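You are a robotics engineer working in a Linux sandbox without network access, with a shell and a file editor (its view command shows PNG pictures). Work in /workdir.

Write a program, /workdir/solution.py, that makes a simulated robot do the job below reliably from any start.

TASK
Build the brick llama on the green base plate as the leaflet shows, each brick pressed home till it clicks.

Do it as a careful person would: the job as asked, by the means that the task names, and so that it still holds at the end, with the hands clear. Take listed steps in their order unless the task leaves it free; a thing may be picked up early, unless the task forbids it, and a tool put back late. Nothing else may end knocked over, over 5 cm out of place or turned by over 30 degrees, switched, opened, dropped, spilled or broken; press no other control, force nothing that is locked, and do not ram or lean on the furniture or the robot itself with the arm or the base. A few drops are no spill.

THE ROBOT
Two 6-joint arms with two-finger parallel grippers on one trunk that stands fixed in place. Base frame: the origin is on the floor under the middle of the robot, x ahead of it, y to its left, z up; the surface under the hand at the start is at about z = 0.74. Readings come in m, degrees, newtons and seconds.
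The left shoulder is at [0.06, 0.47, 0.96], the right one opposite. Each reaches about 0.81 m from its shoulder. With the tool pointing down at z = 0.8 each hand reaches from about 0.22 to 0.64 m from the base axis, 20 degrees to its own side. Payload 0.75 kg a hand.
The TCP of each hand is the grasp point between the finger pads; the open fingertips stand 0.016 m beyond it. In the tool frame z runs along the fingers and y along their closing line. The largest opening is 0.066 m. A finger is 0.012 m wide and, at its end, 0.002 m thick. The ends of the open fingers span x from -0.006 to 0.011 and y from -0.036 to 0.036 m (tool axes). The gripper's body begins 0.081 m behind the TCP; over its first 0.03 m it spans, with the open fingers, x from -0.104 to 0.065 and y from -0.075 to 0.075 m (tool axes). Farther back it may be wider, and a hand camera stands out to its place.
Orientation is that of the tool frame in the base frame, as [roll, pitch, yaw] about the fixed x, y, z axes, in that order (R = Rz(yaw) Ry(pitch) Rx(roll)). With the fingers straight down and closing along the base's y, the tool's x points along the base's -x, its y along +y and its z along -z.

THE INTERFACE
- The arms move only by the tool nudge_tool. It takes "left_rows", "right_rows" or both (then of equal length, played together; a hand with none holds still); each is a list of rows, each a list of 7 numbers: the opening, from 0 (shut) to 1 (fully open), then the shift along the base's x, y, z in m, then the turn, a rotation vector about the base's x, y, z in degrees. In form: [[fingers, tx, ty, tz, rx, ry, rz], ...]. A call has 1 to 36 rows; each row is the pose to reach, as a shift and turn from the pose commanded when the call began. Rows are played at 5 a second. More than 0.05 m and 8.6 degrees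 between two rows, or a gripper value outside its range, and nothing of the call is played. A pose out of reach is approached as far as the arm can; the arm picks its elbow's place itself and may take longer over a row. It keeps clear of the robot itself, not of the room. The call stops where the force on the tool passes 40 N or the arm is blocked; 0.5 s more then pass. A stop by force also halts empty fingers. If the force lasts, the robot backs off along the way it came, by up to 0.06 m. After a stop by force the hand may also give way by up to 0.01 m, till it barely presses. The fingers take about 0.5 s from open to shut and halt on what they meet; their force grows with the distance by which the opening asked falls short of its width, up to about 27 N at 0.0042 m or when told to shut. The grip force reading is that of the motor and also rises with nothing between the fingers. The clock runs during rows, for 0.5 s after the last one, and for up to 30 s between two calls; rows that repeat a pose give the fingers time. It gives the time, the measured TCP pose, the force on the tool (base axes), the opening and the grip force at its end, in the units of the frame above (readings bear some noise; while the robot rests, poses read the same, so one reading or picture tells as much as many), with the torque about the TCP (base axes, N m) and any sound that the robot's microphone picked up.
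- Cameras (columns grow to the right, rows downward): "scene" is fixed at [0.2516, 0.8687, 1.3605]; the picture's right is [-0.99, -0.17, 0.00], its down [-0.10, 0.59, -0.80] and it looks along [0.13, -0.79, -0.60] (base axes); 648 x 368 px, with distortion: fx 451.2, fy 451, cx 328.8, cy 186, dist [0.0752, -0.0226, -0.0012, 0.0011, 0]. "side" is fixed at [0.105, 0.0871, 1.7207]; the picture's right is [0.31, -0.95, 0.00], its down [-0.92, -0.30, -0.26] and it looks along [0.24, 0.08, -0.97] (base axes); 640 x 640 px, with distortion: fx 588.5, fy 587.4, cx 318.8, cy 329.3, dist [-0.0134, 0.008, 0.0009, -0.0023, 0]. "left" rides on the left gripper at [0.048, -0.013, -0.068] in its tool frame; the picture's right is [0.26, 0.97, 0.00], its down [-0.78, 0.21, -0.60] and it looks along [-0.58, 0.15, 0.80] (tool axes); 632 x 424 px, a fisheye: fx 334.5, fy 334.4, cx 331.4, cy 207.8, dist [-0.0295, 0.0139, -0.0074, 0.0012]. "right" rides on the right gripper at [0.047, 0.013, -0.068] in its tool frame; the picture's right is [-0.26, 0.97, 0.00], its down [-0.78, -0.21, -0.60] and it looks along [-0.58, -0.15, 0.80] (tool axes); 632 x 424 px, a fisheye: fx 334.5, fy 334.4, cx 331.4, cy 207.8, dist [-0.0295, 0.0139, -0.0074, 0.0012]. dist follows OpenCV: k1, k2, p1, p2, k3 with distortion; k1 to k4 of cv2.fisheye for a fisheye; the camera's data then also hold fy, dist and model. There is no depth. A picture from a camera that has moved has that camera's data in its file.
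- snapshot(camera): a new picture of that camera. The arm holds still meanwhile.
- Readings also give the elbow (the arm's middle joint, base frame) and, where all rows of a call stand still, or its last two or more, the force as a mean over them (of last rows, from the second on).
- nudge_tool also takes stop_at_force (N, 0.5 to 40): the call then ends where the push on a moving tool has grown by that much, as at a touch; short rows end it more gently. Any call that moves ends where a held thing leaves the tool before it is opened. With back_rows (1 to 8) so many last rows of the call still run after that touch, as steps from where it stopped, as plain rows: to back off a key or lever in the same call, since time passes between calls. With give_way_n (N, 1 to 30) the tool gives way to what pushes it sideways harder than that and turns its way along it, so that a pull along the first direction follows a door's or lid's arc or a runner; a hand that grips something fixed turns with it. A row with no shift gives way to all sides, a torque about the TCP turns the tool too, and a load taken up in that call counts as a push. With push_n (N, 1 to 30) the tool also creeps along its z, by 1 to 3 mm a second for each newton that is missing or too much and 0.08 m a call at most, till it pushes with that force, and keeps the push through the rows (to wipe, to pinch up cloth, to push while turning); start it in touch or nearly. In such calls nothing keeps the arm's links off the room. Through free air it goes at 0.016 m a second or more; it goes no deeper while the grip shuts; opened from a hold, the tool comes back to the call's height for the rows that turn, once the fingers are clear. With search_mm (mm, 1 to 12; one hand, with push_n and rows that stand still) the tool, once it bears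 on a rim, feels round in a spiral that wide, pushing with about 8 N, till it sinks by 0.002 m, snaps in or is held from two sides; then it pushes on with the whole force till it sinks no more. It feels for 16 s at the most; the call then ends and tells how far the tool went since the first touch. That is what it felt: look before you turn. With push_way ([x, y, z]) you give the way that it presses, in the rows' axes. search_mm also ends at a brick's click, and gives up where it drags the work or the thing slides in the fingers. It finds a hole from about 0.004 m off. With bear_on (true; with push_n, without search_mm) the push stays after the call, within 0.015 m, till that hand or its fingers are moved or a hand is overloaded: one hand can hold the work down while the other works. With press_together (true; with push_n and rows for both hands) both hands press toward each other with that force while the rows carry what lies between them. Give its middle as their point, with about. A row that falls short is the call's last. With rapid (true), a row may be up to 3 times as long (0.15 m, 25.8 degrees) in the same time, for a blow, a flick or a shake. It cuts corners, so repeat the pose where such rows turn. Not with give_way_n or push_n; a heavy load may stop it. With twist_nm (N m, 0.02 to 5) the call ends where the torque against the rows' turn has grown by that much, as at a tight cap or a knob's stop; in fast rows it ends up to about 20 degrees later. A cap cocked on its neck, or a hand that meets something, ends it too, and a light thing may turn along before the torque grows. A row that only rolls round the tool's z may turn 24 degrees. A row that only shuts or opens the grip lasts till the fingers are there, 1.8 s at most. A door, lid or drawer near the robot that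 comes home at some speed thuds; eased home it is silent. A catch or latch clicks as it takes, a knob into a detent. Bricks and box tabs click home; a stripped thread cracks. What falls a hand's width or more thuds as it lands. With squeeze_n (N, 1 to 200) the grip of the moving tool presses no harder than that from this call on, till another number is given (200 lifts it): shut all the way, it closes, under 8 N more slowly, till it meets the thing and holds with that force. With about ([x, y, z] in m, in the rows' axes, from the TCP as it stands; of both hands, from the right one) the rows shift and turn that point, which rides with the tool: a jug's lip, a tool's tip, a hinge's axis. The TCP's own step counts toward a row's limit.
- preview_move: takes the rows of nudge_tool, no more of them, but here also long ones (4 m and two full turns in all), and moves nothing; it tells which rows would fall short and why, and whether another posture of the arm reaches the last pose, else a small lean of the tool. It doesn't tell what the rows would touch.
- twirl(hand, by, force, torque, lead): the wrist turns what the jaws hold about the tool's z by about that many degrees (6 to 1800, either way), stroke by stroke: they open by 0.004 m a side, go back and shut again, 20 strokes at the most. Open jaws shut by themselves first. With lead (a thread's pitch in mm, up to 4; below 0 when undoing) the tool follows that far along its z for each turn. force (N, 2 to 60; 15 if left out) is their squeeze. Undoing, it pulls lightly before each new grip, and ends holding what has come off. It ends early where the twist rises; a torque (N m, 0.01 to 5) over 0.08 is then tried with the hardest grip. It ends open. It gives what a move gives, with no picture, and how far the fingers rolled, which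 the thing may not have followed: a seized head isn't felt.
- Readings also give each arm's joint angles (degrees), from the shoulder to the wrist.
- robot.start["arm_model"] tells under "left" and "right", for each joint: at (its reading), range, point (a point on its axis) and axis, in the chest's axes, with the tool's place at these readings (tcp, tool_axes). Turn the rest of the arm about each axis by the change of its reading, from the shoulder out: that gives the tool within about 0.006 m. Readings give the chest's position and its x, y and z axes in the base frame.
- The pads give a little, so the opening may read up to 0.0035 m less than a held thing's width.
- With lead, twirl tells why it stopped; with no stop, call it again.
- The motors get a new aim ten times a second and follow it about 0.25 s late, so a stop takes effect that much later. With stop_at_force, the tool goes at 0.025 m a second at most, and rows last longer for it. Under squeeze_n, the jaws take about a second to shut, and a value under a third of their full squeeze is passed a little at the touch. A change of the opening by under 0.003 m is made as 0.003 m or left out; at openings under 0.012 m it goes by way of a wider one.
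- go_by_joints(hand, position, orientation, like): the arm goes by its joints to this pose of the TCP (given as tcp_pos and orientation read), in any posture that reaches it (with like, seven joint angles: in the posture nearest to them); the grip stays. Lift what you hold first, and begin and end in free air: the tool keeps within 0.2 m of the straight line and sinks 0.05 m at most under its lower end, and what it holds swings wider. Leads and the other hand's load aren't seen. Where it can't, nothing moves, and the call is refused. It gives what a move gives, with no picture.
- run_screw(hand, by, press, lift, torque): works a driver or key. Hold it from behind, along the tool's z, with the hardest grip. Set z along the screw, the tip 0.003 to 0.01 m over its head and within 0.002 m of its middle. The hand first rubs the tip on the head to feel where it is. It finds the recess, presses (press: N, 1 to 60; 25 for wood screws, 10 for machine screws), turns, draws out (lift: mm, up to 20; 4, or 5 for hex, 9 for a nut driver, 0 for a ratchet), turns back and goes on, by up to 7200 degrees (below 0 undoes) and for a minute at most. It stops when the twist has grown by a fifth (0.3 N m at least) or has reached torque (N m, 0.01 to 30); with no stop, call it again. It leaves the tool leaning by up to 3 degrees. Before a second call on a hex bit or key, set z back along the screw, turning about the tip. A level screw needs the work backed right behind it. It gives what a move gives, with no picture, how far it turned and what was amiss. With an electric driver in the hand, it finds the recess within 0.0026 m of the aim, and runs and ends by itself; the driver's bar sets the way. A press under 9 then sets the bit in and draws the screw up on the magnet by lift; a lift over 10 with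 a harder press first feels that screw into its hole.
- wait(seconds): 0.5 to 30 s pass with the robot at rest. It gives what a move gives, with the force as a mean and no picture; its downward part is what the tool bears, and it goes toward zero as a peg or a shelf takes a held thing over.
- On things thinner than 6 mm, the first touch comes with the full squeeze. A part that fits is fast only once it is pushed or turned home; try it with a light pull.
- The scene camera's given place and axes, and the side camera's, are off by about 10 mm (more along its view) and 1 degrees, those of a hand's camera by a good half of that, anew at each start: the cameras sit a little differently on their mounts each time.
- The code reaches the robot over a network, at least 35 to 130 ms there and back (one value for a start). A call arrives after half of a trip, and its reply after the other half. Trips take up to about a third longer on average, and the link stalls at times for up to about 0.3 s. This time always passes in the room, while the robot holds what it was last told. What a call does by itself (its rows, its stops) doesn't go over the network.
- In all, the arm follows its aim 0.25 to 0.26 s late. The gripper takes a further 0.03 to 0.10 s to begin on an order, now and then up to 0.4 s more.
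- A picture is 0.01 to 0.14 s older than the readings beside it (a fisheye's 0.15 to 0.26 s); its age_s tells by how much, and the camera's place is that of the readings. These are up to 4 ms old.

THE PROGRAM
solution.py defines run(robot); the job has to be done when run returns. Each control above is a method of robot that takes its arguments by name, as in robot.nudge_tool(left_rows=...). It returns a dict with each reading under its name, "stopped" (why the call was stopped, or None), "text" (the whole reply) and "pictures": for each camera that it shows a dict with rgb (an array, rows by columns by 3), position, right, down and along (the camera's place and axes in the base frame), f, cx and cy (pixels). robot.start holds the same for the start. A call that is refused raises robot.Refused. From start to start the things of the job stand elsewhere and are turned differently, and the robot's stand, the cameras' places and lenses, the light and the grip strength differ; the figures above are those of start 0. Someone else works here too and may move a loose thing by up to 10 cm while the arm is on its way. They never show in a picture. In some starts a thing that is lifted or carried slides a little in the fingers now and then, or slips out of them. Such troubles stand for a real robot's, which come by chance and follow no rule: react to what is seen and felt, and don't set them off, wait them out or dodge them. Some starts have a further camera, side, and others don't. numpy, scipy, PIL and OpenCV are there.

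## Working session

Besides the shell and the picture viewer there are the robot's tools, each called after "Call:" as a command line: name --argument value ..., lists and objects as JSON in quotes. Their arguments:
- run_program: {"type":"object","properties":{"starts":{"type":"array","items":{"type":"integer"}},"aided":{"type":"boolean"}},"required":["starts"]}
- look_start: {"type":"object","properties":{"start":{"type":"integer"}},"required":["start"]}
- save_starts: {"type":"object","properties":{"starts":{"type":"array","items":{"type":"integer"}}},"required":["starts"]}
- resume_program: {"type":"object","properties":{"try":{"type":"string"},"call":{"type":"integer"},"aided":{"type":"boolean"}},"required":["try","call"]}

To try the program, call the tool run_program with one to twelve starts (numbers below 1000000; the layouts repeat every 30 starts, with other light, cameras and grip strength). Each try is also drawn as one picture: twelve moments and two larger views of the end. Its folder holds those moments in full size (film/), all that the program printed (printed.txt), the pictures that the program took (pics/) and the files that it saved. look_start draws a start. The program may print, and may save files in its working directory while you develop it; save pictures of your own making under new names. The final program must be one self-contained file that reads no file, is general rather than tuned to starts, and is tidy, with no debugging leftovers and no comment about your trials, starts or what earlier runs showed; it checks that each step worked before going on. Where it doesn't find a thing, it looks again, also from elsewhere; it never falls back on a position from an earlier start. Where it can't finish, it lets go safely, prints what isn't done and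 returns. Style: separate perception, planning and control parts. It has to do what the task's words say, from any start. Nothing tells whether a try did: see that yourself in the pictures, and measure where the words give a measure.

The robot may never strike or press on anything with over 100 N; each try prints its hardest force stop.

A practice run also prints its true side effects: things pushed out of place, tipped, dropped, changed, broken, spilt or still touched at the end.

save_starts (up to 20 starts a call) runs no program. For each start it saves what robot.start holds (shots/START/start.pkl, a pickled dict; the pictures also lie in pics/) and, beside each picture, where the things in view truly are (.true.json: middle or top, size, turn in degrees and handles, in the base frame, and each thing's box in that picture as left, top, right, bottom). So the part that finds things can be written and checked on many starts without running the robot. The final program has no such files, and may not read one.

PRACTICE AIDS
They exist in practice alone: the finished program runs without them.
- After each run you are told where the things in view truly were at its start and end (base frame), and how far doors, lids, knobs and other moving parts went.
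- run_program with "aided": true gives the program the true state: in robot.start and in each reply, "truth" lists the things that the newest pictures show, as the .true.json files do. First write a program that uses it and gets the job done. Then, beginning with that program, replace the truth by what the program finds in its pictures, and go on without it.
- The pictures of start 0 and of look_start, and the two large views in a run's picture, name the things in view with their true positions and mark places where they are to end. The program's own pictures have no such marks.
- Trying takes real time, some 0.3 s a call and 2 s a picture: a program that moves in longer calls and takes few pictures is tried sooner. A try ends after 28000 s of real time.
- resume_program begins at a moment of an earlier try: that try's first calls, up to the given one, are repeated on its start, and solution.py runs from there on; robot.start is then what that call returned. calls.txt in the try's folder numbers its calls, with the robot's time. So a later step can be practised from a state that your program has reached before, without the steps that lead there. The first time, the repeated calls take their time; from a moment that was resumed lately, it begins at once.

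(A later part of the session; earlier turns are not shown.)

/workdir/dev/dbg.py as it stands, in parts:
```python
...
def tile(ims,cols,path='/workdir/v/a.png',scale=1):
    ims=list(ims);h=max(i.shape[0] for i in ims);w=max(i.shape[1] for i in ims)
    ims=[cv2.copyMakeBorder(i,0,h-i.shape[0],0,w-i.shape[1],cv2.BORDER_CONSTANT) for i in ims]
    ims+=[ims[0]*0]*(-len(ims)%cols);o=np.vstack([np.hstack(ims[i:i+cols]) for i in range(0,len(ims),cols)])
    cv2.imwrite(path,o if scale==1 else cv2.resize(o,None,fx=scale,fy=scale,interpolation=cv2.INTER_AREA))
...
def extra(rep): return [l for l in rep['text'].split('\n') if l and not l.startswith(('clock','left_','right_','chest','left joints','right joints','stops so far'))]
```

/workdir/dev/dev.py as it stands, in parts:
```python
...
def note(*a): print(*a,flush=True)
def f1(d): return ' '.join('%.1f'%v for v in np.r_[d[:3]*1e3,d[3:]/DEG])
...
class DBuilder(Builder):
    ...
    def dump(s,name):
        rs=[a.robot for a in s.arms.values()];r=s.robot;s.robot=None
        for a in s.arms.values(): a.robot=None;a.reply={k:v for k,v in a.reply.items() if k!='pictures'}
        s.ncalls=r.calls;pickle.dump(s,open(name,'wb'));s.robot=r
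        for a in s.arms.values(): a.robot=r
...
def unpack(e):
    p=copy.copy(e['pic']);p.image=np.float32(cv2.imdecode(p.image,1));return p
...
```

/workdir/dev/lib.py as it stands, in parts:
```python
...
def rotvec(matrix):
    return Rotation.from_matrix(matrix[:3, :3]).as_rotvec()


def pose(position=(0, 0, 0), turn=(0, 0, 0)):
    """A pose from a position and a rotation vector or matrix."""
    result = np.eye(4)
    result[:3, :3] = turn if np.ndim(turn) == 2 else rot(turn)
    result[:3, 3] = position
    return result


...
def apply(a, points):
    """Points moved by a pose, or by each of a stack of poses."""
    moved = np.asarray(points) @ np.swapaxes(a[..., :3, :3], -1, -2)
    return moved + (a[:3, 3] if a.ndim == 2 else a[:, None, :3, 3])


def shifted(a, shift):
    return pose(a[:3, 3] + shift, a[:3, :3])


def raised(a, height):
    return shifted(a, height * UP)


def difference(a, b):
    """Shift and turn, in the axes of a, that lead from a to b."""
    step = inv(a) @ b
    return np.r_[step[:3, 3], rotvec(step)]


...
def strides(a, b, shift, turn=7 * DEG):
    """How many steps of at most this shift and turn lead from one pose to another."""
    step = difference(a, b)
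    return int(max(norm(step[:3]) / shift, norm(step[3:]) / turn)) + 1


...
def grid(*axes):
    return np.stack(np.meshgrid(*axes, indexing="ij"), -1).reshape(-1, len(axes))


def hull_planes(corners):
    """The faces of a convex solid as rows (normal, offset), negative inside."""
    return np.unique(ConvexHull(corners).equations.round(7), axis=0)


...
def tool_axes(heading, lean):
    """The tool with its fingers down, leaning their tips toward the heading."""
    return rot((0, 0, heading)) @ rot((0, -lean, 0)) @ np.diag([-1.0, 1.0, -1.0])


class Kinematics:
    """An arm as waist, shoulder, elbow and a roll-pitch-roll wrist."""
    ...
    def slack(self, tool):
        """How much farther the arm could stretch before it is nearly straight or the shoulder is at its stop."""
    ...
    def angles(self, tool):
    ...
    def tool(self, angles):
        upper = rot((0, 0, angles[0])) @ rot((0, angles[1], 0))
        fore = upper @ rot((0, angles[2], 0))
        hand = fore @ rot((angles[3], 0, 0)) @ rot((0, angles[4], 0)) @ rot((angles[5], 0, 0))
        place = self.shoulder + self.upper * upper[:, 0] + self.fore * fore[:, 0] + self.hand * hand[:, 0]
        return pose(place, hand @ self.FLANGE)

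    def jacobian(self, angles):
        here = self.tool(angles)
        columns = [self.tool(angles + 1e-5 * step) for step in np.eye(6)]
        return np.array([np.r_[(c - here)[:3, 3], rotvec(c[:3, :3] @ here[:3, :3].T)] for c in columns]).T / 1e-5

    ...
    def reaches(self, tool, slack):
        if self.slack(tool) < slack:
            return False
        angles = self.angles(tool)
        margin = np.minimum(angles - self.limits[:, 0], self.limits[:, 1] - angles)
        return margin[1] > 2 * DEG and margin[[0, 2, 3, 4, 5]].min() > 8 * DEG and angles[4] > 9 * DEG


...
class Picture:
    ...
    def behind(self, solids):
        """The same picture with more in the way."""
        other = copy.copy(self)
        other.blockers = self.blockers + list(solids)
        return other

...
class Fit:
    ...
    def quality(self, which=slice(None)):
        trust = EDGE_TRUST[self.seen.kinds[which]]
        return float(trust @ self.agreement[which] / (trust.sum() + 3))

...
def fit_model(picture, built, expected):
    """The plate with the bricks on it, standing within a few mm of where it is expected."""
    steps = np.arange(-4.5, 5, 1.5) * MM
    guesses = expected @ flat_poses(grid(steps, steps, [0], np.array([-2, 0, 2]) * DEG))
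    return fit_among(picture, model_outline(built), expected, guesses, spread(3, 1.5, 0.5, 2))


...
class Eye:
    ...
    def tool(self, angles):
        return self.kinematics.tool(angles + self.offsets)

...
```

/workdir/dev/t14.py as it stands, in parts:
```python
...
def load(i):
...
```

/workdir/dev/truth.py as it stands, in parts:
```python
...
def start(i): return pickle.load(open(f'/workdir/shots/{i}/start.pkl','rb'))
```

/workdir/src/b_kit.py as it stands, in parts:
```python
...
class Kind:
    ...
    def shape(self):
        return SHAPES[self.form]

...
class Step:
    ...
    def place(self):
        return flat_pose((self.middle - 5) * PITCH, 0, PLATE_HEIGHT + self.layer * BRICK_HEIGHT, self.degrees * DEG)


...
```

View /workdir/runs/018_start0/film.png

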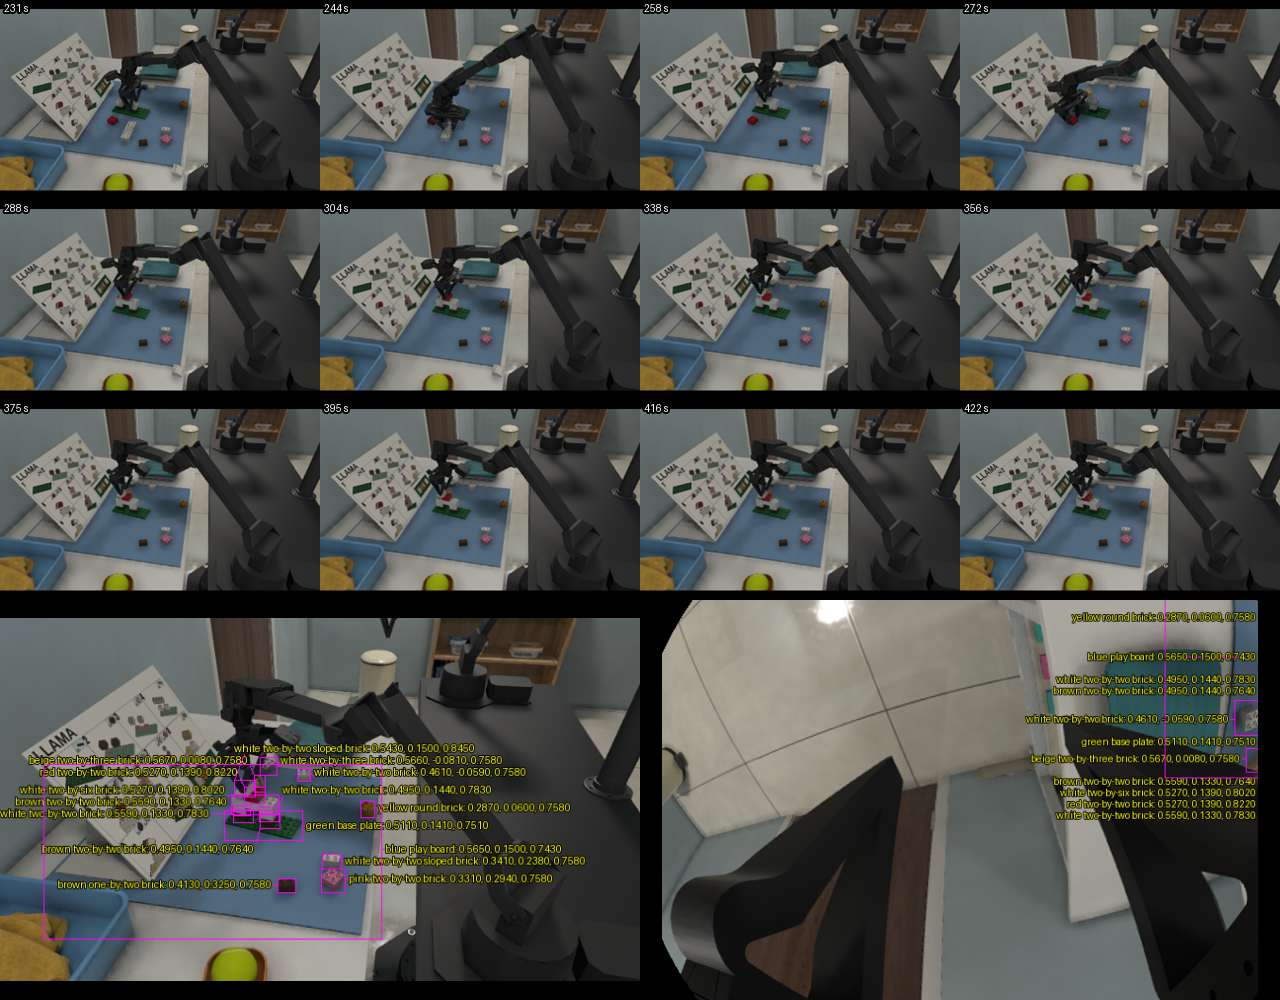

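```bash
cd /workdir; cat > solution.py <<'EOF'
import sys; sys.path.insert(0,'/workdir/dev')
from dev import *
REC=[]
class Raw:
    def __init__(s,robot,side):
        s.r,s.side=robot,side;s.K=Kinematics(robot.start,side);s.read(robot.start);s.c=s.q.copy();REC.append(dict(side=side,tag='start',c=s.c,q=s.q,path=None))
    def read(s,rep):
        s.rep=rep;s.q=s.K.angles(pose(rep[s.side+'_tcp_pos'],Rotation.from_euler('xyz',rep[s.side+'_orientation'],degrees=True).as_matrix()))
    def play(s,aims,tag):
        before=prev=s.K.tool(s.c);poses=[]
        for a,b in zip([s.c,*aims],aims):
            g=s.K.tool(b);n=strides(prev,g,0.045,8*DEG);poses+=[s.K.tool(a+(b-a)*(k+1)/n) for k in range(n)];prev=g
        for f in range(0,len(poses),36):
            B=poses[f:f+36];s.read(s.r.nudge_tool(**{s.side+'_rows':[[1,*(p-before)[:3,3],*rotvec(p[:3,:3]@before[:3,:3].T)/DEG] for p in B]}));before=B[-1]
            if s.rep['stopped'] or extra(s.rep): note(tag,extra(s.rep))
        s.c=np.array(aims[-1]);REC.append(dict(side=s.side,tag=tag,c=s.c,q=s.q,path=np.array(aims),j=s.rep[s.side+'_joint angles'],F=s.rep[s.side+'_ft_force']))
    def go(s,q,tag='go'): s.play(list(s.K.arc(s.c,q)),tag)
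RUN=np.array([0.8,3.2,1.6,1.3,1.3,1.3])*DEG
def run(robot):
    rng=np.random.default_rng(1);A={s:Raw(robot,s) for s in('left','right')}
    for side,other,n in(('left','right',45),('right','left',25)):
        A[other].go(A[other].K.angles(PARKING[other]));a=A[side];sg=1 if side=='left' else -1;k=0
        while k<n:
            T=pose((rng.uniform(.22,.55),sg*rng.uniform(-.05,.42),rng.uniform(.88,.93)),tool_axes(rng.uniform(-np.pi,np.pi),rng.uniform(-.3,.3)))
            if not a.K.reaches(T,0.012): continue
            q=a.K.angles(T);run=RUN*rng.choice([-1,1],6)
            if abs(q[5])>2.6 or abs(q[3])>1.2 or a.K.slack(a.K.tool(q-run))<0.004: continue
            k+=1;a.go(q-run);a.play([q-run*f for f in(.75,.5,.3,.2,.1,.04,0,0)],'land')
    pickle.dump(REC,open('rec.pkl','wb'))
EOF
```

```text
(no output)
```

Call:
run_program --starts '[0,1]'

```text
start 0: the program ran to its end; ended at 450 s after 146 calls; force stops 0; side effects: none; picture: runs/019_start0/film.png
truly, at the start (base frame, m): green base plate middle [0.509, 0.143, 0.751], turned 171.0 degrees; brown two-by-two brick middle [0.399, 0.068, 0.758], turned -172.0 degrees; brown two-by-two brick middle [0.36, 0.121, 0.758], turned 7.0 degrees; white two-by-two brick middle [0.282, -0.053, 0.758], turned 20.0 degrees; white two-by-two brick middle [0.461, -0.059, 0.758], turned -169.0 degrees; white two-by-six brick middle [0.484, 0.274, 0.758], turned 88.0 degrees; white two-by-two sloped brick middle [0.341, 0.238, 0.758], turned -89.0 degrees; red two-by-two brick middle [0.568, 0.225, 0.758], turned -22.0 degrees; white two-by-three brick middle [0.566, -0.081, 0.758], turned 69.0 degrees; yellow round brick middle [0.287, 0.06, 0.758], turned -114.0 degrees; pink two-by-two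 brick middle [0.331, 0.294, 0.758], turned 152.0 degrees; white two-by-two brick middle [0.431, 0.406, 0.756], turned 171.0 degrees; beige two-by-three brick middle [0.567, 0.008, 0.758], turned 119.0 degrees; white two-by-two sloped brick middle [0.273, 0.419, 0.752], turned 176.0 degrees; brown one-by-two brick middle [0.413, 0.325, 0.758], turned -163.0 degrees; folded teal t-shirt middle [0.455, -0.24, 0.771], turned -89.0 degrees
truly, at the end (base frame, m): green base plate middle [0.509, 0.143, 0.751], turned 171.0 degrees; brown two-by-two brick middle [0.399, 0.068, 0.758], turned -172.0 degrees; brown two-by-two brick middle [0.36, 0.121, 0.758], turned 7.0 degrees; white two-by-two brick middle [0.282, -0.053, 0.758], turned 20.0 degrees; white two-by-two brick middle [0.461, -0.059, 0.758], turned -169.0 degrees; white two-by-six brick middle [0.484, 0.274, 0.758], turned 88.0 degrees; white two-by-two sloped brick middle [0.341, 0.238, 0.758], turned -89.0 degrees; red two-by-two brick middle [0.568, 0.225, 0.758], turned -22.0 degrees; white two-by-three brick middle [0.566, -0.081, 0.758], turned 69.0 degrees; yellow round brick middle [0.287, 0.06, 0.758], turned -114.0 degrees; pink two-by-two brick middle [0.331, 0.294, 0.758], turned 152.0 degrees; white two-by-two brick middle [0.431, 0.406, 0.756], turned 171.0 degrees; beige two-by-three brick middle [0.567, 0.008, 0.758], turned 119.0 degrees; white two-by-two sloped brick middle [0.273, 0.419, 0.752], turned 176.0 degrees; brown one-by-two brick middle [0.413, 0.325, 0.758], turned -163.0 degrees; folded teal t-shirt middle [0.455, -0.24, 0.771], turned -89.0 degrees

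start 1: the program ran to its end; ended at 449 s after 146 calls; force stops 0; side effects: none; picture: runs/019_start1/film.png
truly, at the start (base frame, m): green base plate middle [0.501, 0.057, 0.751], turned 96.0 degrees; brown two-by-two brick middle [0.592, 0.072, 0.758], turned -23.0 degrees; brown two-by-two brick middle [0.407, 0.058, 0.758], turned 99.0 degrees; white two-by-two brick middle [0.56, 0.182, 0.758], turned 169.0 degrees; white two-by-two brick middle [0.315, 0.004, 0.758], turned -41.0 degrees; white two-by-six brick middle [0.534, 0.295, 0.758], turned 89.0 degrees; white two-by-two sloped brick middle [0.329, 0.066, 0.758], turned -53.0 degrees; red two-by-two brick middle [0.509, 0.177, 0.758], turned -10.0 degrees; white two-by-three brick middle [0.477, -0.081, 0.758], turned 52.0 degrees; yellow round brick middle [0.556, -0.116, 0.758], turned 177.0 degrees; pink two-by-two brick middle [0.612, 0.268, 0.758], turned 155.0 degrees; white two-by-two brick middle [0.436, 0.178, 0.758], turned -33.0 degrees; beige two-by-three brick middle [0.351, 0.147, 0.758], turned -177.0 degrees; white two-by-two sloped brick middle [0.325, 0.316, 0.758], turned 31.0 degrees; brown one-by-two brick middle [0.3, 0.262, 0.758], turned 174.0 degrees; tennis ball middle [0.432, 0.45, 0.778], turned 103.0 degrees
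truly, at the end (base frame, m): green base plate middle [0.501, 0.057, 0.751], turned 96.0 degrees; brown two-by-two brick middle [0.592, 0.072, 0.758], turned -23.0 degrees; brown two-by-two brick middle [0.407, 0.058, 0.758], turned 99.0 degrees; white two-by-two brick middle [0.56, 0.182, 0.758], turned 169.0 degrees; white two-by-two brick middle [0.315, 0.004, 0.758], turned -41.0 degrees; white two-by-six brick middle [0.534, 0.295, 0.758], turned 89.0 degrees; white two-by-two sloped brick middle [0.329, 0.066, 0.758], turned -53.0 degrees; red two-by-two brick middle [0.509, 0.177, 0.758], turned -10.0 degrees; white two-by-three brick middle [0.477, -0.081, 0.758], turned 52.0 degrees; yellow round brick middle [0.556, -0.116, 0.758], turned 177.0 degrees; pink two-by-two brick middle [0.612, 0.268, 0.758], turned 155.0 degrees; white two-by-two brick middle [0.436, 0.178, 0.758], turned -33.0 degrees; beige two-by-three brick middle [0.351, 0.147, 0.758], turned -177.0 degrees; white two-by-two sloped brick middle [0.325, 0.316, 0.758], turned 31.0 degrees; brown one-by-two brick middle [0.3, 0.262, 0.758], turned 174.0 degrees; folded teal t-shirt middle [0.455, -0.29, 0.771], turned -89.0 degrees
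```

```bash
cd /workdir; cat > dev/t28.py <<'EOF'
from dev import *
for st in (0,1):
  R=pickle.load(open('runs/019_start%d/rec.pkl'%st,'rb'))
  for side in('left','right'):
    K=Kinematics(start(st),side);L=[e for e in R if e['side']==side and e['tag']=='land']
    C=np.array([e['c'] for e in L]);Q=np.array([e['q'] for e in L]);S=np.array([np.sign(e['path'][-1]-e['path'][0]) for e in L])
    def feats(q):
        T=K.tool(q);J=K.jacobian(q)
        return np.cos(q[1]),np.cos(q[1]+q[2]),J
    F=[feats(q) for q in Q]
    def model(x,mode):
        out=[]
        for c,s,(c2,c23,J) in zip(C,S,F):
            T=K.tool(c);T=pose(T[:3,3]+x[:3],T[:3,:3]@rot(x[3:6]));q=K.angles(T)-s*x[6:12]
            if mode>0: q=q+np.array([0,x[12]*c2+x[13]*c23,x[14]*c23,0,0,0])
            if mode>1: q=q+x[15:21]
            if mode>2: q=q-s*np.array([0,x[21]*c2+x[22]*c23,x[23]*c23,0,0,0])
            out.append(q)
        return np.array(out)
    print(st,side,'raw sd',((Q-C+S*Arm.SLOP)/DEG).std(0),'mean',((Q-C+S*Arm.SLOP)/DEG).mean(0))
    for mode in range(4):
        r=least_squares(lambda x:np.r_[(model(x,mode)-Q).ravel()/DEG,x*0.3],np.zeros(24));x=r.x
        print('  ',mode,'sd',((model(x,mode)-Q)/DEG).std(0),'off',f1(x[:6]),'slop',x[6:12]/DEG,'sag',x[12:15]/DEG,*([x[15:21]/DEG] if mode>1 else []),*([x[21:]/DEG] if mode>2 else []))
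EOF
python3 dev/t28.py
```

```text
0 left raw sd [0.36 0.81 1.1  0.86 1.19 0.75] mean [-0.08  0.71 -0.12  0.04  0.89 -0.16]
   0 sd [0.11 0.33 0.29 0.17 0.28 0.22] off 0.3 -1.6 2.2 0.7 -0.8 -0.0 slop [0.12 1.1  0.35 0.16 0.11 0.17] sag [0. 0. 0.]
   1 sd [0.08 0.18 0.19 0.16 0.17 0.19] off -1.5 0.1 6.9 0.7 -0.8 -0.0 slop [0.11 1.15 0.31 0.15 0.11 0.16] sag [0.84 1.08 0.18]
   2 sd [0.08 0.18 0.19 0.16 0.17 0.19] off -1.7 -0.1 7.0 0.7 -0.8 0.0 slop [0.12 1.17 0.32 0.14 0.11 0.16] sag [0.47 2.76 0.09] [ 0.08 -1.34  0.08  0.04 -0.02  0.02]
   3 sd [0.08 0.1  0.18 0.16 0.17 0.19] off -1.7 -0.2 7.4 0.7 -0.8 0.0 slop [0.12 0.36 0.93 0.14 0.11 0.16] sag [0.83 1.1  0.38] [ 0.09  0.03 -0.11  0.04 -0.09  0.03] [ 0.57  0.52 -0.66]
0 right raw sd [0.51 0.93 1.29 1.01 1.58 0.93] mean [ 0.05  0.25 -0.65 -0.16  1.85  0.2 ]
   0 sd [0.08 0.44 0.25 0.17 0.29 0.19] off 1.3 0.9 8.2 -1.1 -0.8 0.0 slop [ 0.11  0.79  0.27  0.14 -0.17  0.17] sag [0. 0. 0.]
   1 sd [0.06 0.18 0.18 0.16 0.17 0.16] off 0.4 0.1 11.8 -1.1 -0.8 -0.0 slop [0.11 1.1  0.31 0.13 0.09 0.22] sag [0.55 0.96 0.48]
   2 sd [0.06 0.18 0.17 0.16 0.17 0.16] off 0.5 0.3 11.8 -1.1 -0.8 -0.0 slop [0.11 1.09 0.29 0.13 0.09 0.22] sag [0.7  0.01 2.18] [-0.01  0.76 -1.51 -0.03 -0.03 -0.01]
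   3 sd [0.06 0.1  0.17 0.15 0.17 0.16] off 0.5 0.2 12.1 -1.2 -0.8 -0.0 slop [ 0.11  1.16 -0.51  0.13  0.09  0.22] sag [ 1.59 -2.01  2.52] [-0.01  2.14 -1.84 -0.03 -0.06 -0.01] [ 0.92 -0.66  0.87]
1 left raw sd [0.41 0.91 1.23 0.94 1.31 0.83] mean [-0.07  0.74 -0.54  0.01  1.22 -0.09]
   0 sd [0.1  0.32 0.24 0.13 0.25 0.16] off 1.3 -1.8 3.7 0.6 -1.0 0.0 slop [0.17 0.97 0.45 0.11 0.12 0.14] sag [0. 0. 0.]
   1 sd [0.07 0.18 0.14 0.13 0.15 0.13] off -0.2 -0.3 8.0 0.6 -1.0 0.0 slop [0.16 1.02 0.41 0.1  0.12 0.14] sag [0.83 0.92 0.28]
   2 sd [0.07 0.18 0.14 0.13 0.14 0.13] off -0.2 -0.3 8.2 0.6 -1.0 0.0 slop [0.16 1.02 0.41 0.1  0.12 0.14] sag [0.74 1.32 0.27] [-0.   -0.3   0.02 -0.01 -0.02  0.01]
   3 sd [0.07 0.11 0.14 0.13 0.14 0.13] off -0.2 -0.5 8.5 0.6 -1.0 0.0 slop [ 0.16 -0.53  0.69  0.1   0.12  0.14] sag [ 1.1  -0.47  0.59] [ 0.02  1.19 -0.2  -0.01 -0.09  0.02] [ 0.39  1.43 -0.3 ]
1 right raw sd [0.5  0.89 1.3  0.96 1.6  0.86] mean [ 0.04  0.18 -0.36 -0.19  1.52  0.15]
   0 sd [0.1  0.44 0.25 0.15 0.3  0.18] off 0.9 0.2 7.2 -1.1 -0.7 0.0 slop [ 0.11  0.78  0.28  0.19 -0.1   0.09] sag [0. 0. 0.]
   1 sd [0.09 0.15 0.15 0.13 0.15 0.16] off -0.5 -0.8 11.0 -1.2 -0.7 -0.0 slop [0.1  1.1  0.3  0.18 0.17 0.13] sag [0.56 1.1  0.27]
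   2 sd [0.09 0.15 0.15 0.12 0.15 0.16] off -0.3 -0.9 11.3 -1.2 -0.7 0.0 slop [0.1  1.11 0.29 0.17 0.16 0.14] sag [0.33 2.15 0.96] [ 0.06 -0.85 -0.57 -0.08 -0.07  0.01]
   3 sd [0.09 0.07 0.15 0.12 0.15 0.16] off -0.4 -1.0 11.4 -1.2 -0.7 0.0 slop [ 0.1  -0.96  0.38  0.17  0.17  0.14] sag [0.62 2.39 0.68] [ 0.06 -1.23 -0.34 -0.08 -0.07  0.01] [ 0.17  2.12 -0.09]
```

```bash
cd /workdir; cat > dev/t29.py <<'EOF'
from dev import *
D=[]
for st in (0,1):
  R=pickle.load(open('runs/019_start%d/rec.pkl'%st,'rb'))
  for side in('left','right'):
    K=Kinematics(start(st),side);L=[e for e in R if e['side']==side and e['tag']=='land'];q0=[e for e in R if e['side']==side][0]['q']
    for e in L:
        q=e['q'];T=K.tool(q);rad=np.array([np.cos(q[0]),np.sin(q[0]),0])
        D.append((2*st+(side=='right'),K,K.tool(e['c']),q,np.sign(e['path'][-1]-e['path'][0]),np.cos(q[1]),np.cos(q[1]+q[2]),T[:3,2]@rad,T[:3,0]@rad,q0))
def model(x,mode):
    out=[]
    for n,K,T,q,s,c2,c23,hz,hx,_ in D:
        o=x[6*n:6*n+6];y=x[24:];a=K.angles(pose(T[:3,3]+o[:3],T[:3,:3]@rot(o[3:])))
        g=y[6]*c2+y[7]*c23+(y[10]*hz if mode>1 else 0)
        sag=np.array([0,g,y[8]*c23+(y[11]*hz if mode>1 else 0),0,(y[12]*hz+y[13]*hx if mode>1 else 0),0]);sl=y[:6].copy()
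        if mode>0: sl[1]+=y[9]*g/DEG
        out.append(a+sag-s*sl-q)
    return np.array(out)
for mode in range(3):
    r=least_squares(lambda x:np.r_[model(x,mode).ravel()/DEG,x*0.3],np.r_[np.zeros(24),np.ones(14)*.005]);x=r.x;E=model(x,mode)
    print(mode,(E/DEG).std(0),x[24:30]/DEG,x[30:]/DEG)
    for n in range(4):
        _,K,*_,q0=[d for d in D if d[0]==n][0];o=x[6*n:6*n+6];T=K.tool(q0)
        if mode==1: print('   start lag',(K.angles(pose(T[:3,3]+o[:3],T[:3,:3]@rot(o[3:])))-q0)/DEG,'sag',(x[30]*np.cos(q0[1])+x[31]*np.cos(q0[1]+q0[2]))/DEG)
print(np.corrcoef(E.T))
C=np.array([(d[1].jacobian(d[3])@e) for d,e in zip(D,E)]);print(f1(C.std(0)))
EOF
python3 dev/t29.py
```

```text
0 [0.08 0.19 0.18 0.15 0.16 0.16] [0.13 1.09 0.34 0.14 0.12 0.16] [0.72 1.01 0.3  0.   0.   0.   0.   0.  ]
1 [0.08 0.12 0.18 0.15 0.16 0.16] [0.12 0.32 0.34 0.14 0.12 0.16] [0.96 0.87 0.3  0.58 0.   0.   0.   0.  ]
   start lag [-0.13 -0.82 -0.2  -0.03 -0.06 -0.13] sag 1.1291845565890937
   start lag [ 0.01 -1.03 -0.55 -0.01  0.17 -0.01] sag 1.5688530411902373
   start lag [-0.06 -0.98 -0.15  0.01 -0.08 -0.04] sag 1.279282212845944
   start lag [-0.05 -1.13 -0.26  0.12  0.01 -0.04] sag 1.4853412044161196
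2 [0.08 0.12 0.18 0.15 0.16 0.16] [0.12 0.31 0.34 0.14 0.12 0.16] [0.99 0.86 0.3  0.59 0.18 0.2  0.01 0.03]
[[ 1.    0.05 -0.04 -0.4  -0.13  0.44]
 [ 0.05  1.   -0.57 -0.    0.43  0.02]
 [-0.04 -0.57  1.   -0.11 -0.69  0.15]
 [-0.4  -0.   -0.11  1.    0.13 -0.47]
 [-0.13  0.43 -0.69  0.13  1.   -0.19]
 [ 0.44  0.02  0.15 -0.47 -0.19  1.  ]]
0.6 0.6 0.8 0.1 0.1 0.1
```

```bash
cd /workdir; cat > dev/t30.py <<'EOF'
from dev import *
for st in (0,1):
  R=pickle.load(open('runs/019_start%d/rec.pkl'%st,'rb'))
  for side in('left','right'):
    K=Kinematics(start(st),side);L=[e for e in R if e['side']==side and e['tag']!='start']
    Q=np.array([e['q'] for e in L])/DEG;J=np.array([e['j'] for e in L])[:,[0,1,3,4,5,6]]
    sg=np.sign([np.corrcoef(Q[:,k],J[:,k])[0,1] for k in range(6)]);d=Q-J*sg
    print(st,side,sg,d.mean(0),d.std(0));E=(d-d.mean(0))*DEG
    print(f1(np.array([K.jacobian(q*DEG)@e for q,e in zip(Q,E)]).std(0)*10))
print(np.corrcoef(E.T))
EOF
python3 dev/t30.py
```

```text
0 left [-1.  1.  1. -1.  1. -1.] [ -0.01 -78.76 -11.29   0.     0.03  -0.06] [0.04 0.04 0.08 0.06 0.06 0.06]
2.8 2.3 2.5 0.5 0.5 0.6
0 right [1. 1. 1. 1. 1. 1.] [ -0.01 -78.79 -11.23  -0.01   0.02   0.04] [0.04 0.05 0.07 0.07 0.07 0.07]
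2.6 2.7 3.2 0.7 0.7 0.5
1 left [-1.  1.  1. -1.  1. -1.] [  0.03 -78.77 -11.24   0.     0.02  -0.04] [0.04 0.05 0.07 0.05 0.06 0.05]
2.3 2.9 2.9 0.6 0.5 0.5
1 right [1. 1. 1. 1. 1. 1.] [  0.01 -78.75 -11.28  -0.01   0.03   0.05] [0.04 0.04 0.06 0.05 0.06 0.05]
2.6 3.0 3.2 0.6 0.6 0.5
[[ 1.   -0.18  0.02 -0.35 -0.11  0.32]
 [-0.18  1.   -0.46 -0.04  0.38  0.05]
 [ 0.02 -0.46  1.   -0.11 -0.56  0.08]
 [-0.35 -0.04 -0.11  1.   -0.06 -0.55]
 [-0.11  0.38 -0.56 -0.06  1.   -0.09]
 [ 0.32  0.05  0.08 -0.55 -0.09  1.  ]]
```

```bash
cd /workdir; cat >> dev/t29.py <<'EOF'
V=np.array([d[1].jacobian(d[3])@(d[4]*np.array([0.8,3.2,1.6,1.3,1.3,1.3])*DEG) for d in D])
print(np.corrcoef(C.T,V.T)[:6,6:]);print(np.corrcoef(E.T,np.array([d[4] for d in D]).T)[:6,6:])
# same path on two starts: is the residual the same?
n=len(D)//2;print('same path',[round(np.corrcoef(E[:n,k],E[n:,k])[0,1],2) for k in range(6)],[round(np.corrcoef(C[:n,k],C[n:,k])[0,1],2) for k in range(6)])
print('lag1',[round(np.corrcoef(C[:-1,k],C[1:,k])[0,1],2) for k in range(6)])
from scipy.stats import kurtosis;print('kurt',kurtosis(E),kurtosis(C));print(np.corrcoef(C.T))
for i in range(0,40): print(f1(C[i]),end=' | ')
EOF
python3 dev/t29.py | tail -n 23
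```

```text
0.6 0.6 0.8 0.1 0.1 0.1
[[ 0.21 -0.17  0.06 -0.12 -0.09  0.01]
 [-0.   -0.07 -0.11 -0.21  0.06 -0.07]
 [-0.01 -0.08 -0.32  0.04  0.15 -0.06]
 [-0.23  0.12 -0.24  0.06  0.22 -0.09]
 [-0.26  0.07 -0.13  0.    0.22  0.06]
 [-0.   -0.02  0.01 -0.04  0.04  0.11]]
[[ 0.   -0.09 -0.26 -0.23  0.06  0.1 ]
 [-0.05  0.    0.07  0.03  0.14  0.  ]
 [-0.   -0.3  -0.   -0.05  0.01 -0.09]
 [-0.14  0.22  0.09  0.   -0.14  0.12]
 [-0.07  0.4   0.29  0.03 -0.    0.05]
 [-0.04 -0.13 -0.15 -0.04  0.02  0.  ]]
same path [np.float64(0.05), np.float64(-0.08), np.float64(0.24), np.float64(0.26), np.float64(0.31), np.float64(-0.06)] [np.float64(0.14), np.float64(0.24), np.float64(0.11), np.float64(0.21), np.float64(0.04), np.float64(0.08)]
lag1 [np.float64(0.1), np.float64(0.11), np.float64(-0.04), np.float64(-0.07), np.float64(0.02), np.float64(0.03)]
kurt [ 0.17  0.05  0.8  -0.6   0.06 -0.45] [-0.33  0.16  1.72  0.05  0.02 -0.65]
[[ 1.   -0.09  0.26 -0.16 -0.48  0.23]
 [-0.09  1.   -0.04  0.5   0.08  0.05]
 [ 0.26 -0.04  1.   -0.12 -0.42  0.14]
 [-0.16  0.5  -0.12  1.    0.1  -0.04]
 [-0.48  0.08 -0.42  0.1   1.   -0.09]
 [ 0.23  0.05  0.14 -0.04 -0.09  1.  ]]
0.5 -1.3 0.4 -0.3 0.1 -0.0 | -0.6 -0.3 1.0 -0.1 -0.0 -0.2 | -0.9 -0.3 0.7 -0.1 0.2 0.2 | 1.2 -1.1 1.7 -0.1 -0.4 -0.1 | -0.5 -0.2 0.2 0.3 -0.2 -0.0 | -0.0 -1.4 0.6 -0.3 -0.0 -0.1 | -1.5 -0.1 -0.7 0.1 0.3 0.2 | -0.2 -0.3 -0.4 -0.2 0.0 -0.1 | -0.2 -0.4 0.2 -0.2 0.2 -0.1 | -1.4 -0.1 0.0 0.0 -0.1 -0.1 | -0.8 -0.0 -0.4 -0.1 0.2 -0.2 | 0.5 -0.6 -0.7 -0.2 0.1 0.0 | -0.6 0.4 -0.2 -0.1 0.0 0.1 | -0.8 0.2 0.3 -0.2 0.0 -0.2 | -0.5 -0.1 0.3 0.0 -0.0 -0.3 | -0.6 0.3 -1.0 -0.1 0.1 -0.2 | -0.6 -0.1 -0.1 0.0 0.1 0.0 | -0.4 0.1 0.3 -0.1 0.2 0.3 | 0.0 -0.3 -0.5 0.1 0.0 0.1 | -0.7 -0.9 0.9 -0.1 0.0 -0.0 | -0.4 -0.4 -0.2 0.1 0.2 0.2 | 0.2 -1.0 0.4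 -0.1 -0.2 -0.1 | -0.6 0.2 -0.8 0.1 0.1 -0.3 | -0.5 0.3 0.7 0.1 -0.1 0.2 | 0.4 -0.8 -0.1 -0.3 -0.1 -0.0 | 0.4 -0.6 -0.1 -0.1 -0.1 0.0 | -0.0 -0.6 0.3 -0.0 0.1 0.2 | 0.9 -0.5 0.5 0.0 -0.3 0.2 | -0.7 -0.6 -0.3 0.0 0.2 0.0 | -0.2 -0.4 0.1 -0.1 -0.0 -0.3 | -0.7 -0.3 -0.3 -0.1 0.1 0.1 | -0.1 -0.5 0.2 0.1 0.1 0.0 | 0.5 -0.1 0.4 0.1 0.0 0.1 | -0.0 0.6 0.2 0.1 0.2 -0.2 | -0.6 -0.3 -0.1 -0.1 0.1 -0.3 | -0.4 -0.1 1.2 -0.0 -0.3 0.1 | 0.4 -0.7 1.0 0.1 -0.1 0.0 | 0.9 -0.1 0.6 -0.4 -0.2 0.1 | 0.3 -0.5 1.8 -0.1 -0.1 0.0 | -1.1 -0.1 0.5 -0.3 -0.0 -0.1 | 
```

```bash
cd /workdir; python3 - <<'EOF'
s=open('solution.py').read()
s=s[:s.index('RUN=')]+'''
SL=np.array([0.15,1.15,0.4,0.15,0.15,0.15])*DEG
PROF=dict(A=(1,.9,.7,.45,.2,0,0),B=(*np.linspace(1,0,14),0),C=(1,1,.3,0,0),D=(1,.7,.5,.35,.25,.17,.11,.07,.04,.02,0,0),E=(1,.9,.7,.45,.2,0,0,0,0,0,0))
def run(robot):
    rng=np.random.default_rng(1);A={s:Raw(robot,s) for s in('left','right')}
    A['right'].go(A['right'].K.angles(PARKING['right']));a=A['left']
    for n,(x,y,h) in enumerate(((.50,.14,-.6),(.36,.1,0.3),(.42,.25,2.))):
        T0=pose((x,y,.87),tool_axes(h,0));a.go(a.K.angles(raised(T0,.02)))
        turns=grid(*[np.array([-1.2,-0.7,-0.35,0.35,0.7,1.2])*DEG]*3)
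        runs=np.c_[np.tile(-9*MM*UP,(len(turns),1)),turns]@np.linalg.inv(a.K.jacobian(a.K.angles(T0))).T
        run=runs[((np.log(abs(runs)/Arm.RUN_IN+1e-9)**2).sum(1)+100*(runs[:,1]<0)).argmin()];sl=SL*np.sign(run);note(run/DEG)
        for name,prof in PROF.items():
            for k in range(8):
                q=a.K.angles(shifted(T0,rng.normal(0,1*MM,3)*(k>3)))
                a.play([q-sl,q-run*.5-sl,q-run-sl,q-run-sl,q-run+sl]+[q-run*f+sl for f in prof],'%d%s%d'%(n,name,k))
    pickle.dump(REC,open('rec.pkl','wb'))
'''
open('solution.py','w').write(s)
EOF
cat > dev/t31.py <<'EOF'
from dev import *
R=pickle.load(open('runs/%s/rec.pkl'%sys.argv[1],'rb'));K=Kinematics(start(0),'left')
for name in sorted({e['tag'][1] for e in R if e['tag'][0].isdigit()}):
  for n in '012':
    L=[e for e in R if e['tag'][:2]==n+name]
    if not L: continue
    E=np.array([e['q']-e['c'] for e in L]);C=E@K.jacobian(L[0]['q']).T
    print(name,n,'same',(C[:4,:3].std(0,ddof=1)*1e3),'all',(C[:,:3].std(0,ddof=1)*1e3),(C[:,3:].std(0,ddof=1)/DEG),'joint',E.std(0,ddof=1)/DEG,'mean',E.mean(0)/DEG)
EOF
```

```text
(no output)
```

Call:
run_program --starts '[0]'

```text
start 0: the program ran to its end; ended at 439 s after 124 calls; force stops 0; side effects: none; picture: runs/020_start0/film.png
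truly, at the start (base frame, m): green base plate middle [0.509, 0.143, 0.751], turned 171.0 degrees; brown two-by-two brick middle [0.399, 0.068, 0.758], turned -172.0 degrees; brown two-by-two brick middle [0.36, 0.121, 0.758], turned 7.0 degrees; white two-by-two brick middle [0.282, -0.053, 0.758], turned 20.0 degrees; white two-by-two brick middle [0.461, -0.059, 0.758], turned -169.0 degrees; white two-by-six brick middle [0.484, 0.274, 0.758], turned 88.0 degrees; white two-by-two sloped brick middle [0.341, 0.238, 0.758], turned -89.0 degrees; red two-by-two brick middle [0.568, 0.225, 0.758], turned -22.0 degrees; white two-by-three brick middle [0.566, -0.081, 0.758], turned 69.0 degrees; yellow round brick middle [0.287, 0.06, 0.758], turned -114.0 degrees; pink two-by-two brick middle [0.331, 0.294, 0.758], turned 152.0 degrees; white two-by-two brick middle [0.431, 0.406, 0.756], turned 171.0 degrees; beige two-by-three brick middle [0.567, 0.008, 0.758], turned 119.0 degrees; white two-by-two sloped brick middle [0.273, 0.419, 0.752], turned 176.0 degrees; brown one-by-two brick middle [0.413, 0.325, 0.758], turned -163.0 degrees; folded teal t-shirt middle [0.455, -0.24, 0.771], turned -89.0 degrees
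truly, at the end (base frame, m): green base plate middle [0.509, 0.143, 0.751], turned 171.0 degrees; brown two-by-two brick middle [0.399, 0.068, 0.758], turned -172.0 degrees; brown two-by-two brick middle [0.36, 0.121, 0.758], turned 7.0 degrees; white two-by-two brick middle [0.282, -0.053, 0.758], turned 20.0 degrees; white two-by-two brick middle [0.461, -0.059, 0.758], turned -169.0 degrees; white two-by-six brick middle [0.484, 0.274, 0.758], turned 88.0 degrees; white two-by-two sloped brick middle [0.341, 0.238, 0.758], turned -89.0 degrees; red two-by-two brick middle [0.568, 0.225, 0.758], turned -22.0 degrees; white two-by-three brick middle [0.566, -0.081, 0.758], turned 69.0 degrees; yellow round brick middle [0.287, 0.06, 0.758], turned -114.0 degrees; pink two-by-two brick middle [0.331, 0.294, 0.758], turned 152.0 degrees; white two-by-two brick middle [0.431, 0.406, 0.756], turned 171.0 degrees; beige two-by-three brick middle [0.567, 0.008, 0.758], turned 119.0 degrees; white two-by-two sloped brick middle [0.273, 0.419, 0.752], turned 176.0 degrees; brown one-by-two brick middle [0.413, 0.325, 0.758], turned -163.0 degrees; blue play board middle [0.565, 0.15, 0.743], turned -90.0 degrees
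[ 0.36  0.59  0.64 -1.   -1.1   0.9 ]
[-0.41  0.77  0.54  1.07 -1.21 -1.19]
[-0.37  0.88  0.56  0.9  -1.37 -1.17]
```

```bash
cd /workdir; python3 dev/t31.py 020_start0
```

```text
A 0 same [0.78 0.83 1.6 ] all [0.65 0.7  1.35] [0.14 0.18 0.16] joint [0.07 0.15 0.25 0.14 0.13 0.18] mean [ 0.07 -0.76  1.13 -0.39 -0.45  0.13]
A 1 same [0.56 0.47 0.82] all [0.55 0.39 0.79] [0.08 0.11 0.16] joint [0.07 0.09 0.18 0.1  0.19 0.18] mean [-0.12 -0.95  0.64  0.42 -0.26 -0.23]
A 2 same [0.33 0.53 0.29] all [0.42 0.49 0.31] [0.09 0.09 0.23] joint [0.06 0.12 0.16 0.11 0.14 0.25] mean [-0.36 -0.35 -0.71  0.98  1.74 -0.83]
B 0 same [0.45 0.39 1.23] all [0.33 0.32 0.87] [0.17 0.11 0.16] joint [0.05 0.1  0.12 0.15 0.09 0.23] mean [ 0.05 -0.89  1.19 -0.45 -0.52  0.05]
B 1 same [0.21 0.28 0.61] all [0.24 0.31 0.68] [0.09 0.08 0.13] joint [0.06 0.07 0.06 0.08 0.08 0.12] mean [-0.11 -0.93  0.63  0.37 -0.17 -0.21]
B 2 same [0.72 0.46 0.8 ] all [0.49 0.34 0.62] [0.23 0.07 0.17] joint [0.1  0.11 0.12 0.19 0.16 0.28] mean [-0.36 -0.46 -0.57  0.82  1.55 -0.76]
C 0 same [0.26 0.44 0.62] all [0.22 0.57 0.78] [0.16 0.11 0.16] joint [0.09 0.11 0.22 0.14 0.23 0.2 ] mean [-0.01 -0.91  1.03 -0.45 -0.41  0.08]
C 1 same [0.43 0.49 0.51] all [0.34 0.38 0.57] [0.09 0.11 0.07] joint [0.06 0.11 0.14 0.1  0.15 0.13] mean [-0.1  -1.07  0.81  0.39 -0.31 -0.16]
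C 2 same [0.17 0.42 0.66] all [0.33 0.41 0.55] [0.1  0.09 0.18] joint [0.04 0.11 0.12 0.08 0.1  0.2 ] mean [-0.34 -0.36 -0.72  0.9   1.77 -0.85]
D 0 same [0.44 0.32 0.46] all [0.45 0.23 0.66] [0.2  0.1  0.21] joint [0.1  0.14 0.22 0.18 0.21 0.25] mean [ 0.06 -0.88  1.25 -0.41 -0.57  0.14]
D 1 same [0.3  0.41 0.81] all [0.22 0.37 0.57] [0.11 0.09 0.18] joint [0.04 0.08 0.14 0.1  0.12 0.22] mean [-0.12 -0.91  0.59  0.32 -0.07 -0.21]
D 2 same [0.24 0.52 0.36] all [0.34 0.6  0.3 ] [0.16 0.14 0.15] joint [0.07 0.08 0.07 0.15 0.14 0.2 ] mean [-0.41 -0.41 -0.62  0.94  1.65 -0.95]
E 0 same [0.3  0.24 1.17] all [0.42 0.3  0.83] [0.12 0.11 0.2 ] joint [0.06 0.11 0.11 0.14 0.11 0.26] mean [ 0.07 -0.9   1.14 -0.47 -0.47  0.13]
E 1 same [0.67 0.3  0.76] all [0.52 0.32 0.7 ] [0.15 0.12 0.11] joint [0.06 0.16 0.23 0.08 0.24 0.13] mean [-0.12 -0.89  0.7   0.39 -0.24 -0.27]
E 2 same [0.44 0.4  0.55] all [0.37 0.37 0.39] [0.13 0.16 0.18] joint [0.08 0.08 0.12 0.19 0.13 0.3 ] mean [-0.4  -0.29 -0.73  0.97  1.72 -0.83]
```

```bash
cd /workdir; cat > dev/t32.py <<'EOF'
from dev import *
L=[e for e in pickle.load(open('runs/017_start0/log.pkl','rb')) if e['kind']=='pic']
L=[e for e in L if e['state'][1]==8 and e['state'][2]]
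P=[];T=[]
for e,nx in zip(L,L[1:]):
    p=unpack(e);k,pl=nx['state'][2];p=p.behind([hull_planes(apply(e['tool']@pl,k.shape.box))]);f=fit_model(p,LLAMA[:8],nx['state'][0]);P.append(f.place@LLAMA[8].place);T.append(e['tool'])
    print(e['n'],f1(difference(P[0],P[-1])),'|',f1(difference(P[0],T[-1]@pl)),'q%.2f'%f.quality())
EOF
python3 dev/t32.py
```

```text
56 0.0 0.0 0.0 0.0 0.0 0.0 | 0.9 3.0 37.4 0.3 0.5 0.0 q0.65
57 0.4 -0.0 0.1 -0.1 -0.0 -0.1 | 1.5 0.6 7.2 -0.1 -0.1 0.3 q0.63
58 1.0 -0.3 0.2 -0.1 -0.0 -0.1 | 0.5 -0.6 3.1 -0.1 0.0 0.0 q0.61
59 0.6 0.2 -1.1 -0.2 -0.3 -0.1 | 1.5 0.3 7.5 -1.1 -0.3 -0.2 q0.61
60 -0.2 -0.2 0.3 -0.1 0.0 -0.1 | 1.8 0.1 4.0 -1.4 0.1 -0.1 q0.63
61 -0.1 -0.2 0.4 -0.1 -0.0 -0.2 | -0.1 -0.7 6.8 -0.7 -0.2 -0.2 q0.61
62 0.1 -0.1 0.2 -0.1 -0.0 -0.2 | 1.0 0.8 6.1 -0.8 -0.0 -0.1 q0.63
63 -0.3 -0.3 -0.0 -0.2 0.0 -0.2 | 1.9 0.5 3.5 -1.1 1.2 -0.3 q0.64
64 -0.3 -0.4 -0.0 -0.2 -0.0 -0.2 | 1.9 0.4 3.3 -1.0 1.1 -0.5 q0.63
65 -0.3 -0.6 -0.1 -0.1 -0.1 -0.2 | 2.0 0.2 3.1 -0.9 0.7 -0.9 q0.63
66 -0.3 -0.7 0.1 -0.2 -0.1 -0.1 | 1.9 0.1 3.1 -0.8 0.8 -1.2 q0.64
67 0.2 -0.4 -0.3 -0.2 -0.2 -0.1 | 0.0 0.9 10.8 -0.8 -0.2 0.4 q0.63
68 -0.2 -0.3 0.1 -0.2 -0.0 -0.2 | 1.1 1.0 4.9 -1.3 -0.1 -0.1 q0.63
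69 -0.1 -0.5 0.2 -0.2 -0.0 -0.2 | 1.8 0.6 3.3 -1.3 1.2 0.0 q0.64
70 -0.0 -0.6 0.0 -0.1 -0.0 -0.2 | 2.1 0.4 3.2 -1.2 1.0 -0.3 q0.63
71 -0.0 -0.7 -0.0 -0.1 -0.1 -0.1 | 2.0 0.3 3.1 -1.3 1.3 -0.2 q0.62
72 -0.1 -0.9 -0.1 -0.1 -0.1 -0.1 | 2.1 0.2 3.1 -1.5 1.5 -0.5 q0.63
73 0.5 -0.5 -0.8 -0.1 -0.2 -0.2 | 0.6 0.3 10.1 -1.3 -0.4 -0.4 q0.61
74 -0.3 -0.3 0.1 -0.2 0.0 -0.1 | 2.0 1.1 3.6 -1.6 0.2 -0.1 q0.63
75 -0.0 -0.2 0.3 -0.2 0.0 -0.2 | 0.4 1.4 10.0 -1.2 0.3 -0.5 q0.62
76 -0.0 -0.4 -0.2 -0.1 -0.1 -0.1 | 1.3 1.7 5.0 -1.5 0.4 0.3 q0.64
77 0.0 -0.6 0.4 -0.2 -0.1 -0.1 | 1.5 1.2 3.3 -1.9 1.7 0.4 q0.62
78 0.0 -0.3 0.8 -0.3 -0.1 -0.1 | 1.5 1.1 3.3 -2.1 2.2 0.5 q0.56
79 0.1 -0.3 1.1 -0.5 -0.2 -0.1 | 1.7 1.0 3.4 -2.2 2.3 0.5 q0.54
80 0.0 -0.9 0.3 -0.1 -0.1 -0.0 | 1.8 0.9 3.3 -2.3 2.7 0.5 q0.62
81 -0.2 -0.5 0.2 -0.1 -0.0 -0.2 | -0.8 2.1 11.4 -2.0 -0.2 -0.2 q0.63
82 0.2 -0.7 0.3 -0.2 -0.0 -0.1 | 1.7 0.8 5.0 -2.0 -1.0 -0.2 q0.62
83 -0.1 -0.6 0.6 -0.2 -0.1 -0.2 | 1.0 0.8 8.9 -2.0 -1.0 -0.3 q0.61
84 0.0 -0.5 0.4 -0.4 -0.0 0.2 | 2.2 0.7 3.6 -1.7 1.3 0.2 q0.62
85 -0.1 -0.4 0.5 -0.3 -0.0 -0.1 | -0.6 1.3 13.4 -1.3 0.3 0.2 q0.62
86 -0.0 -0.5 0.3 -0.3 -0.1 -0.2 | 3.2 -0.1 4.0 -1.6 -0.5 0.0 q0.61
87 0.2 -0.6 -0.6 -0.2 -0.2 -0.1 | 2.6 0.7 6.9 -2.0 -0.3 -0.0 q0.62
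```

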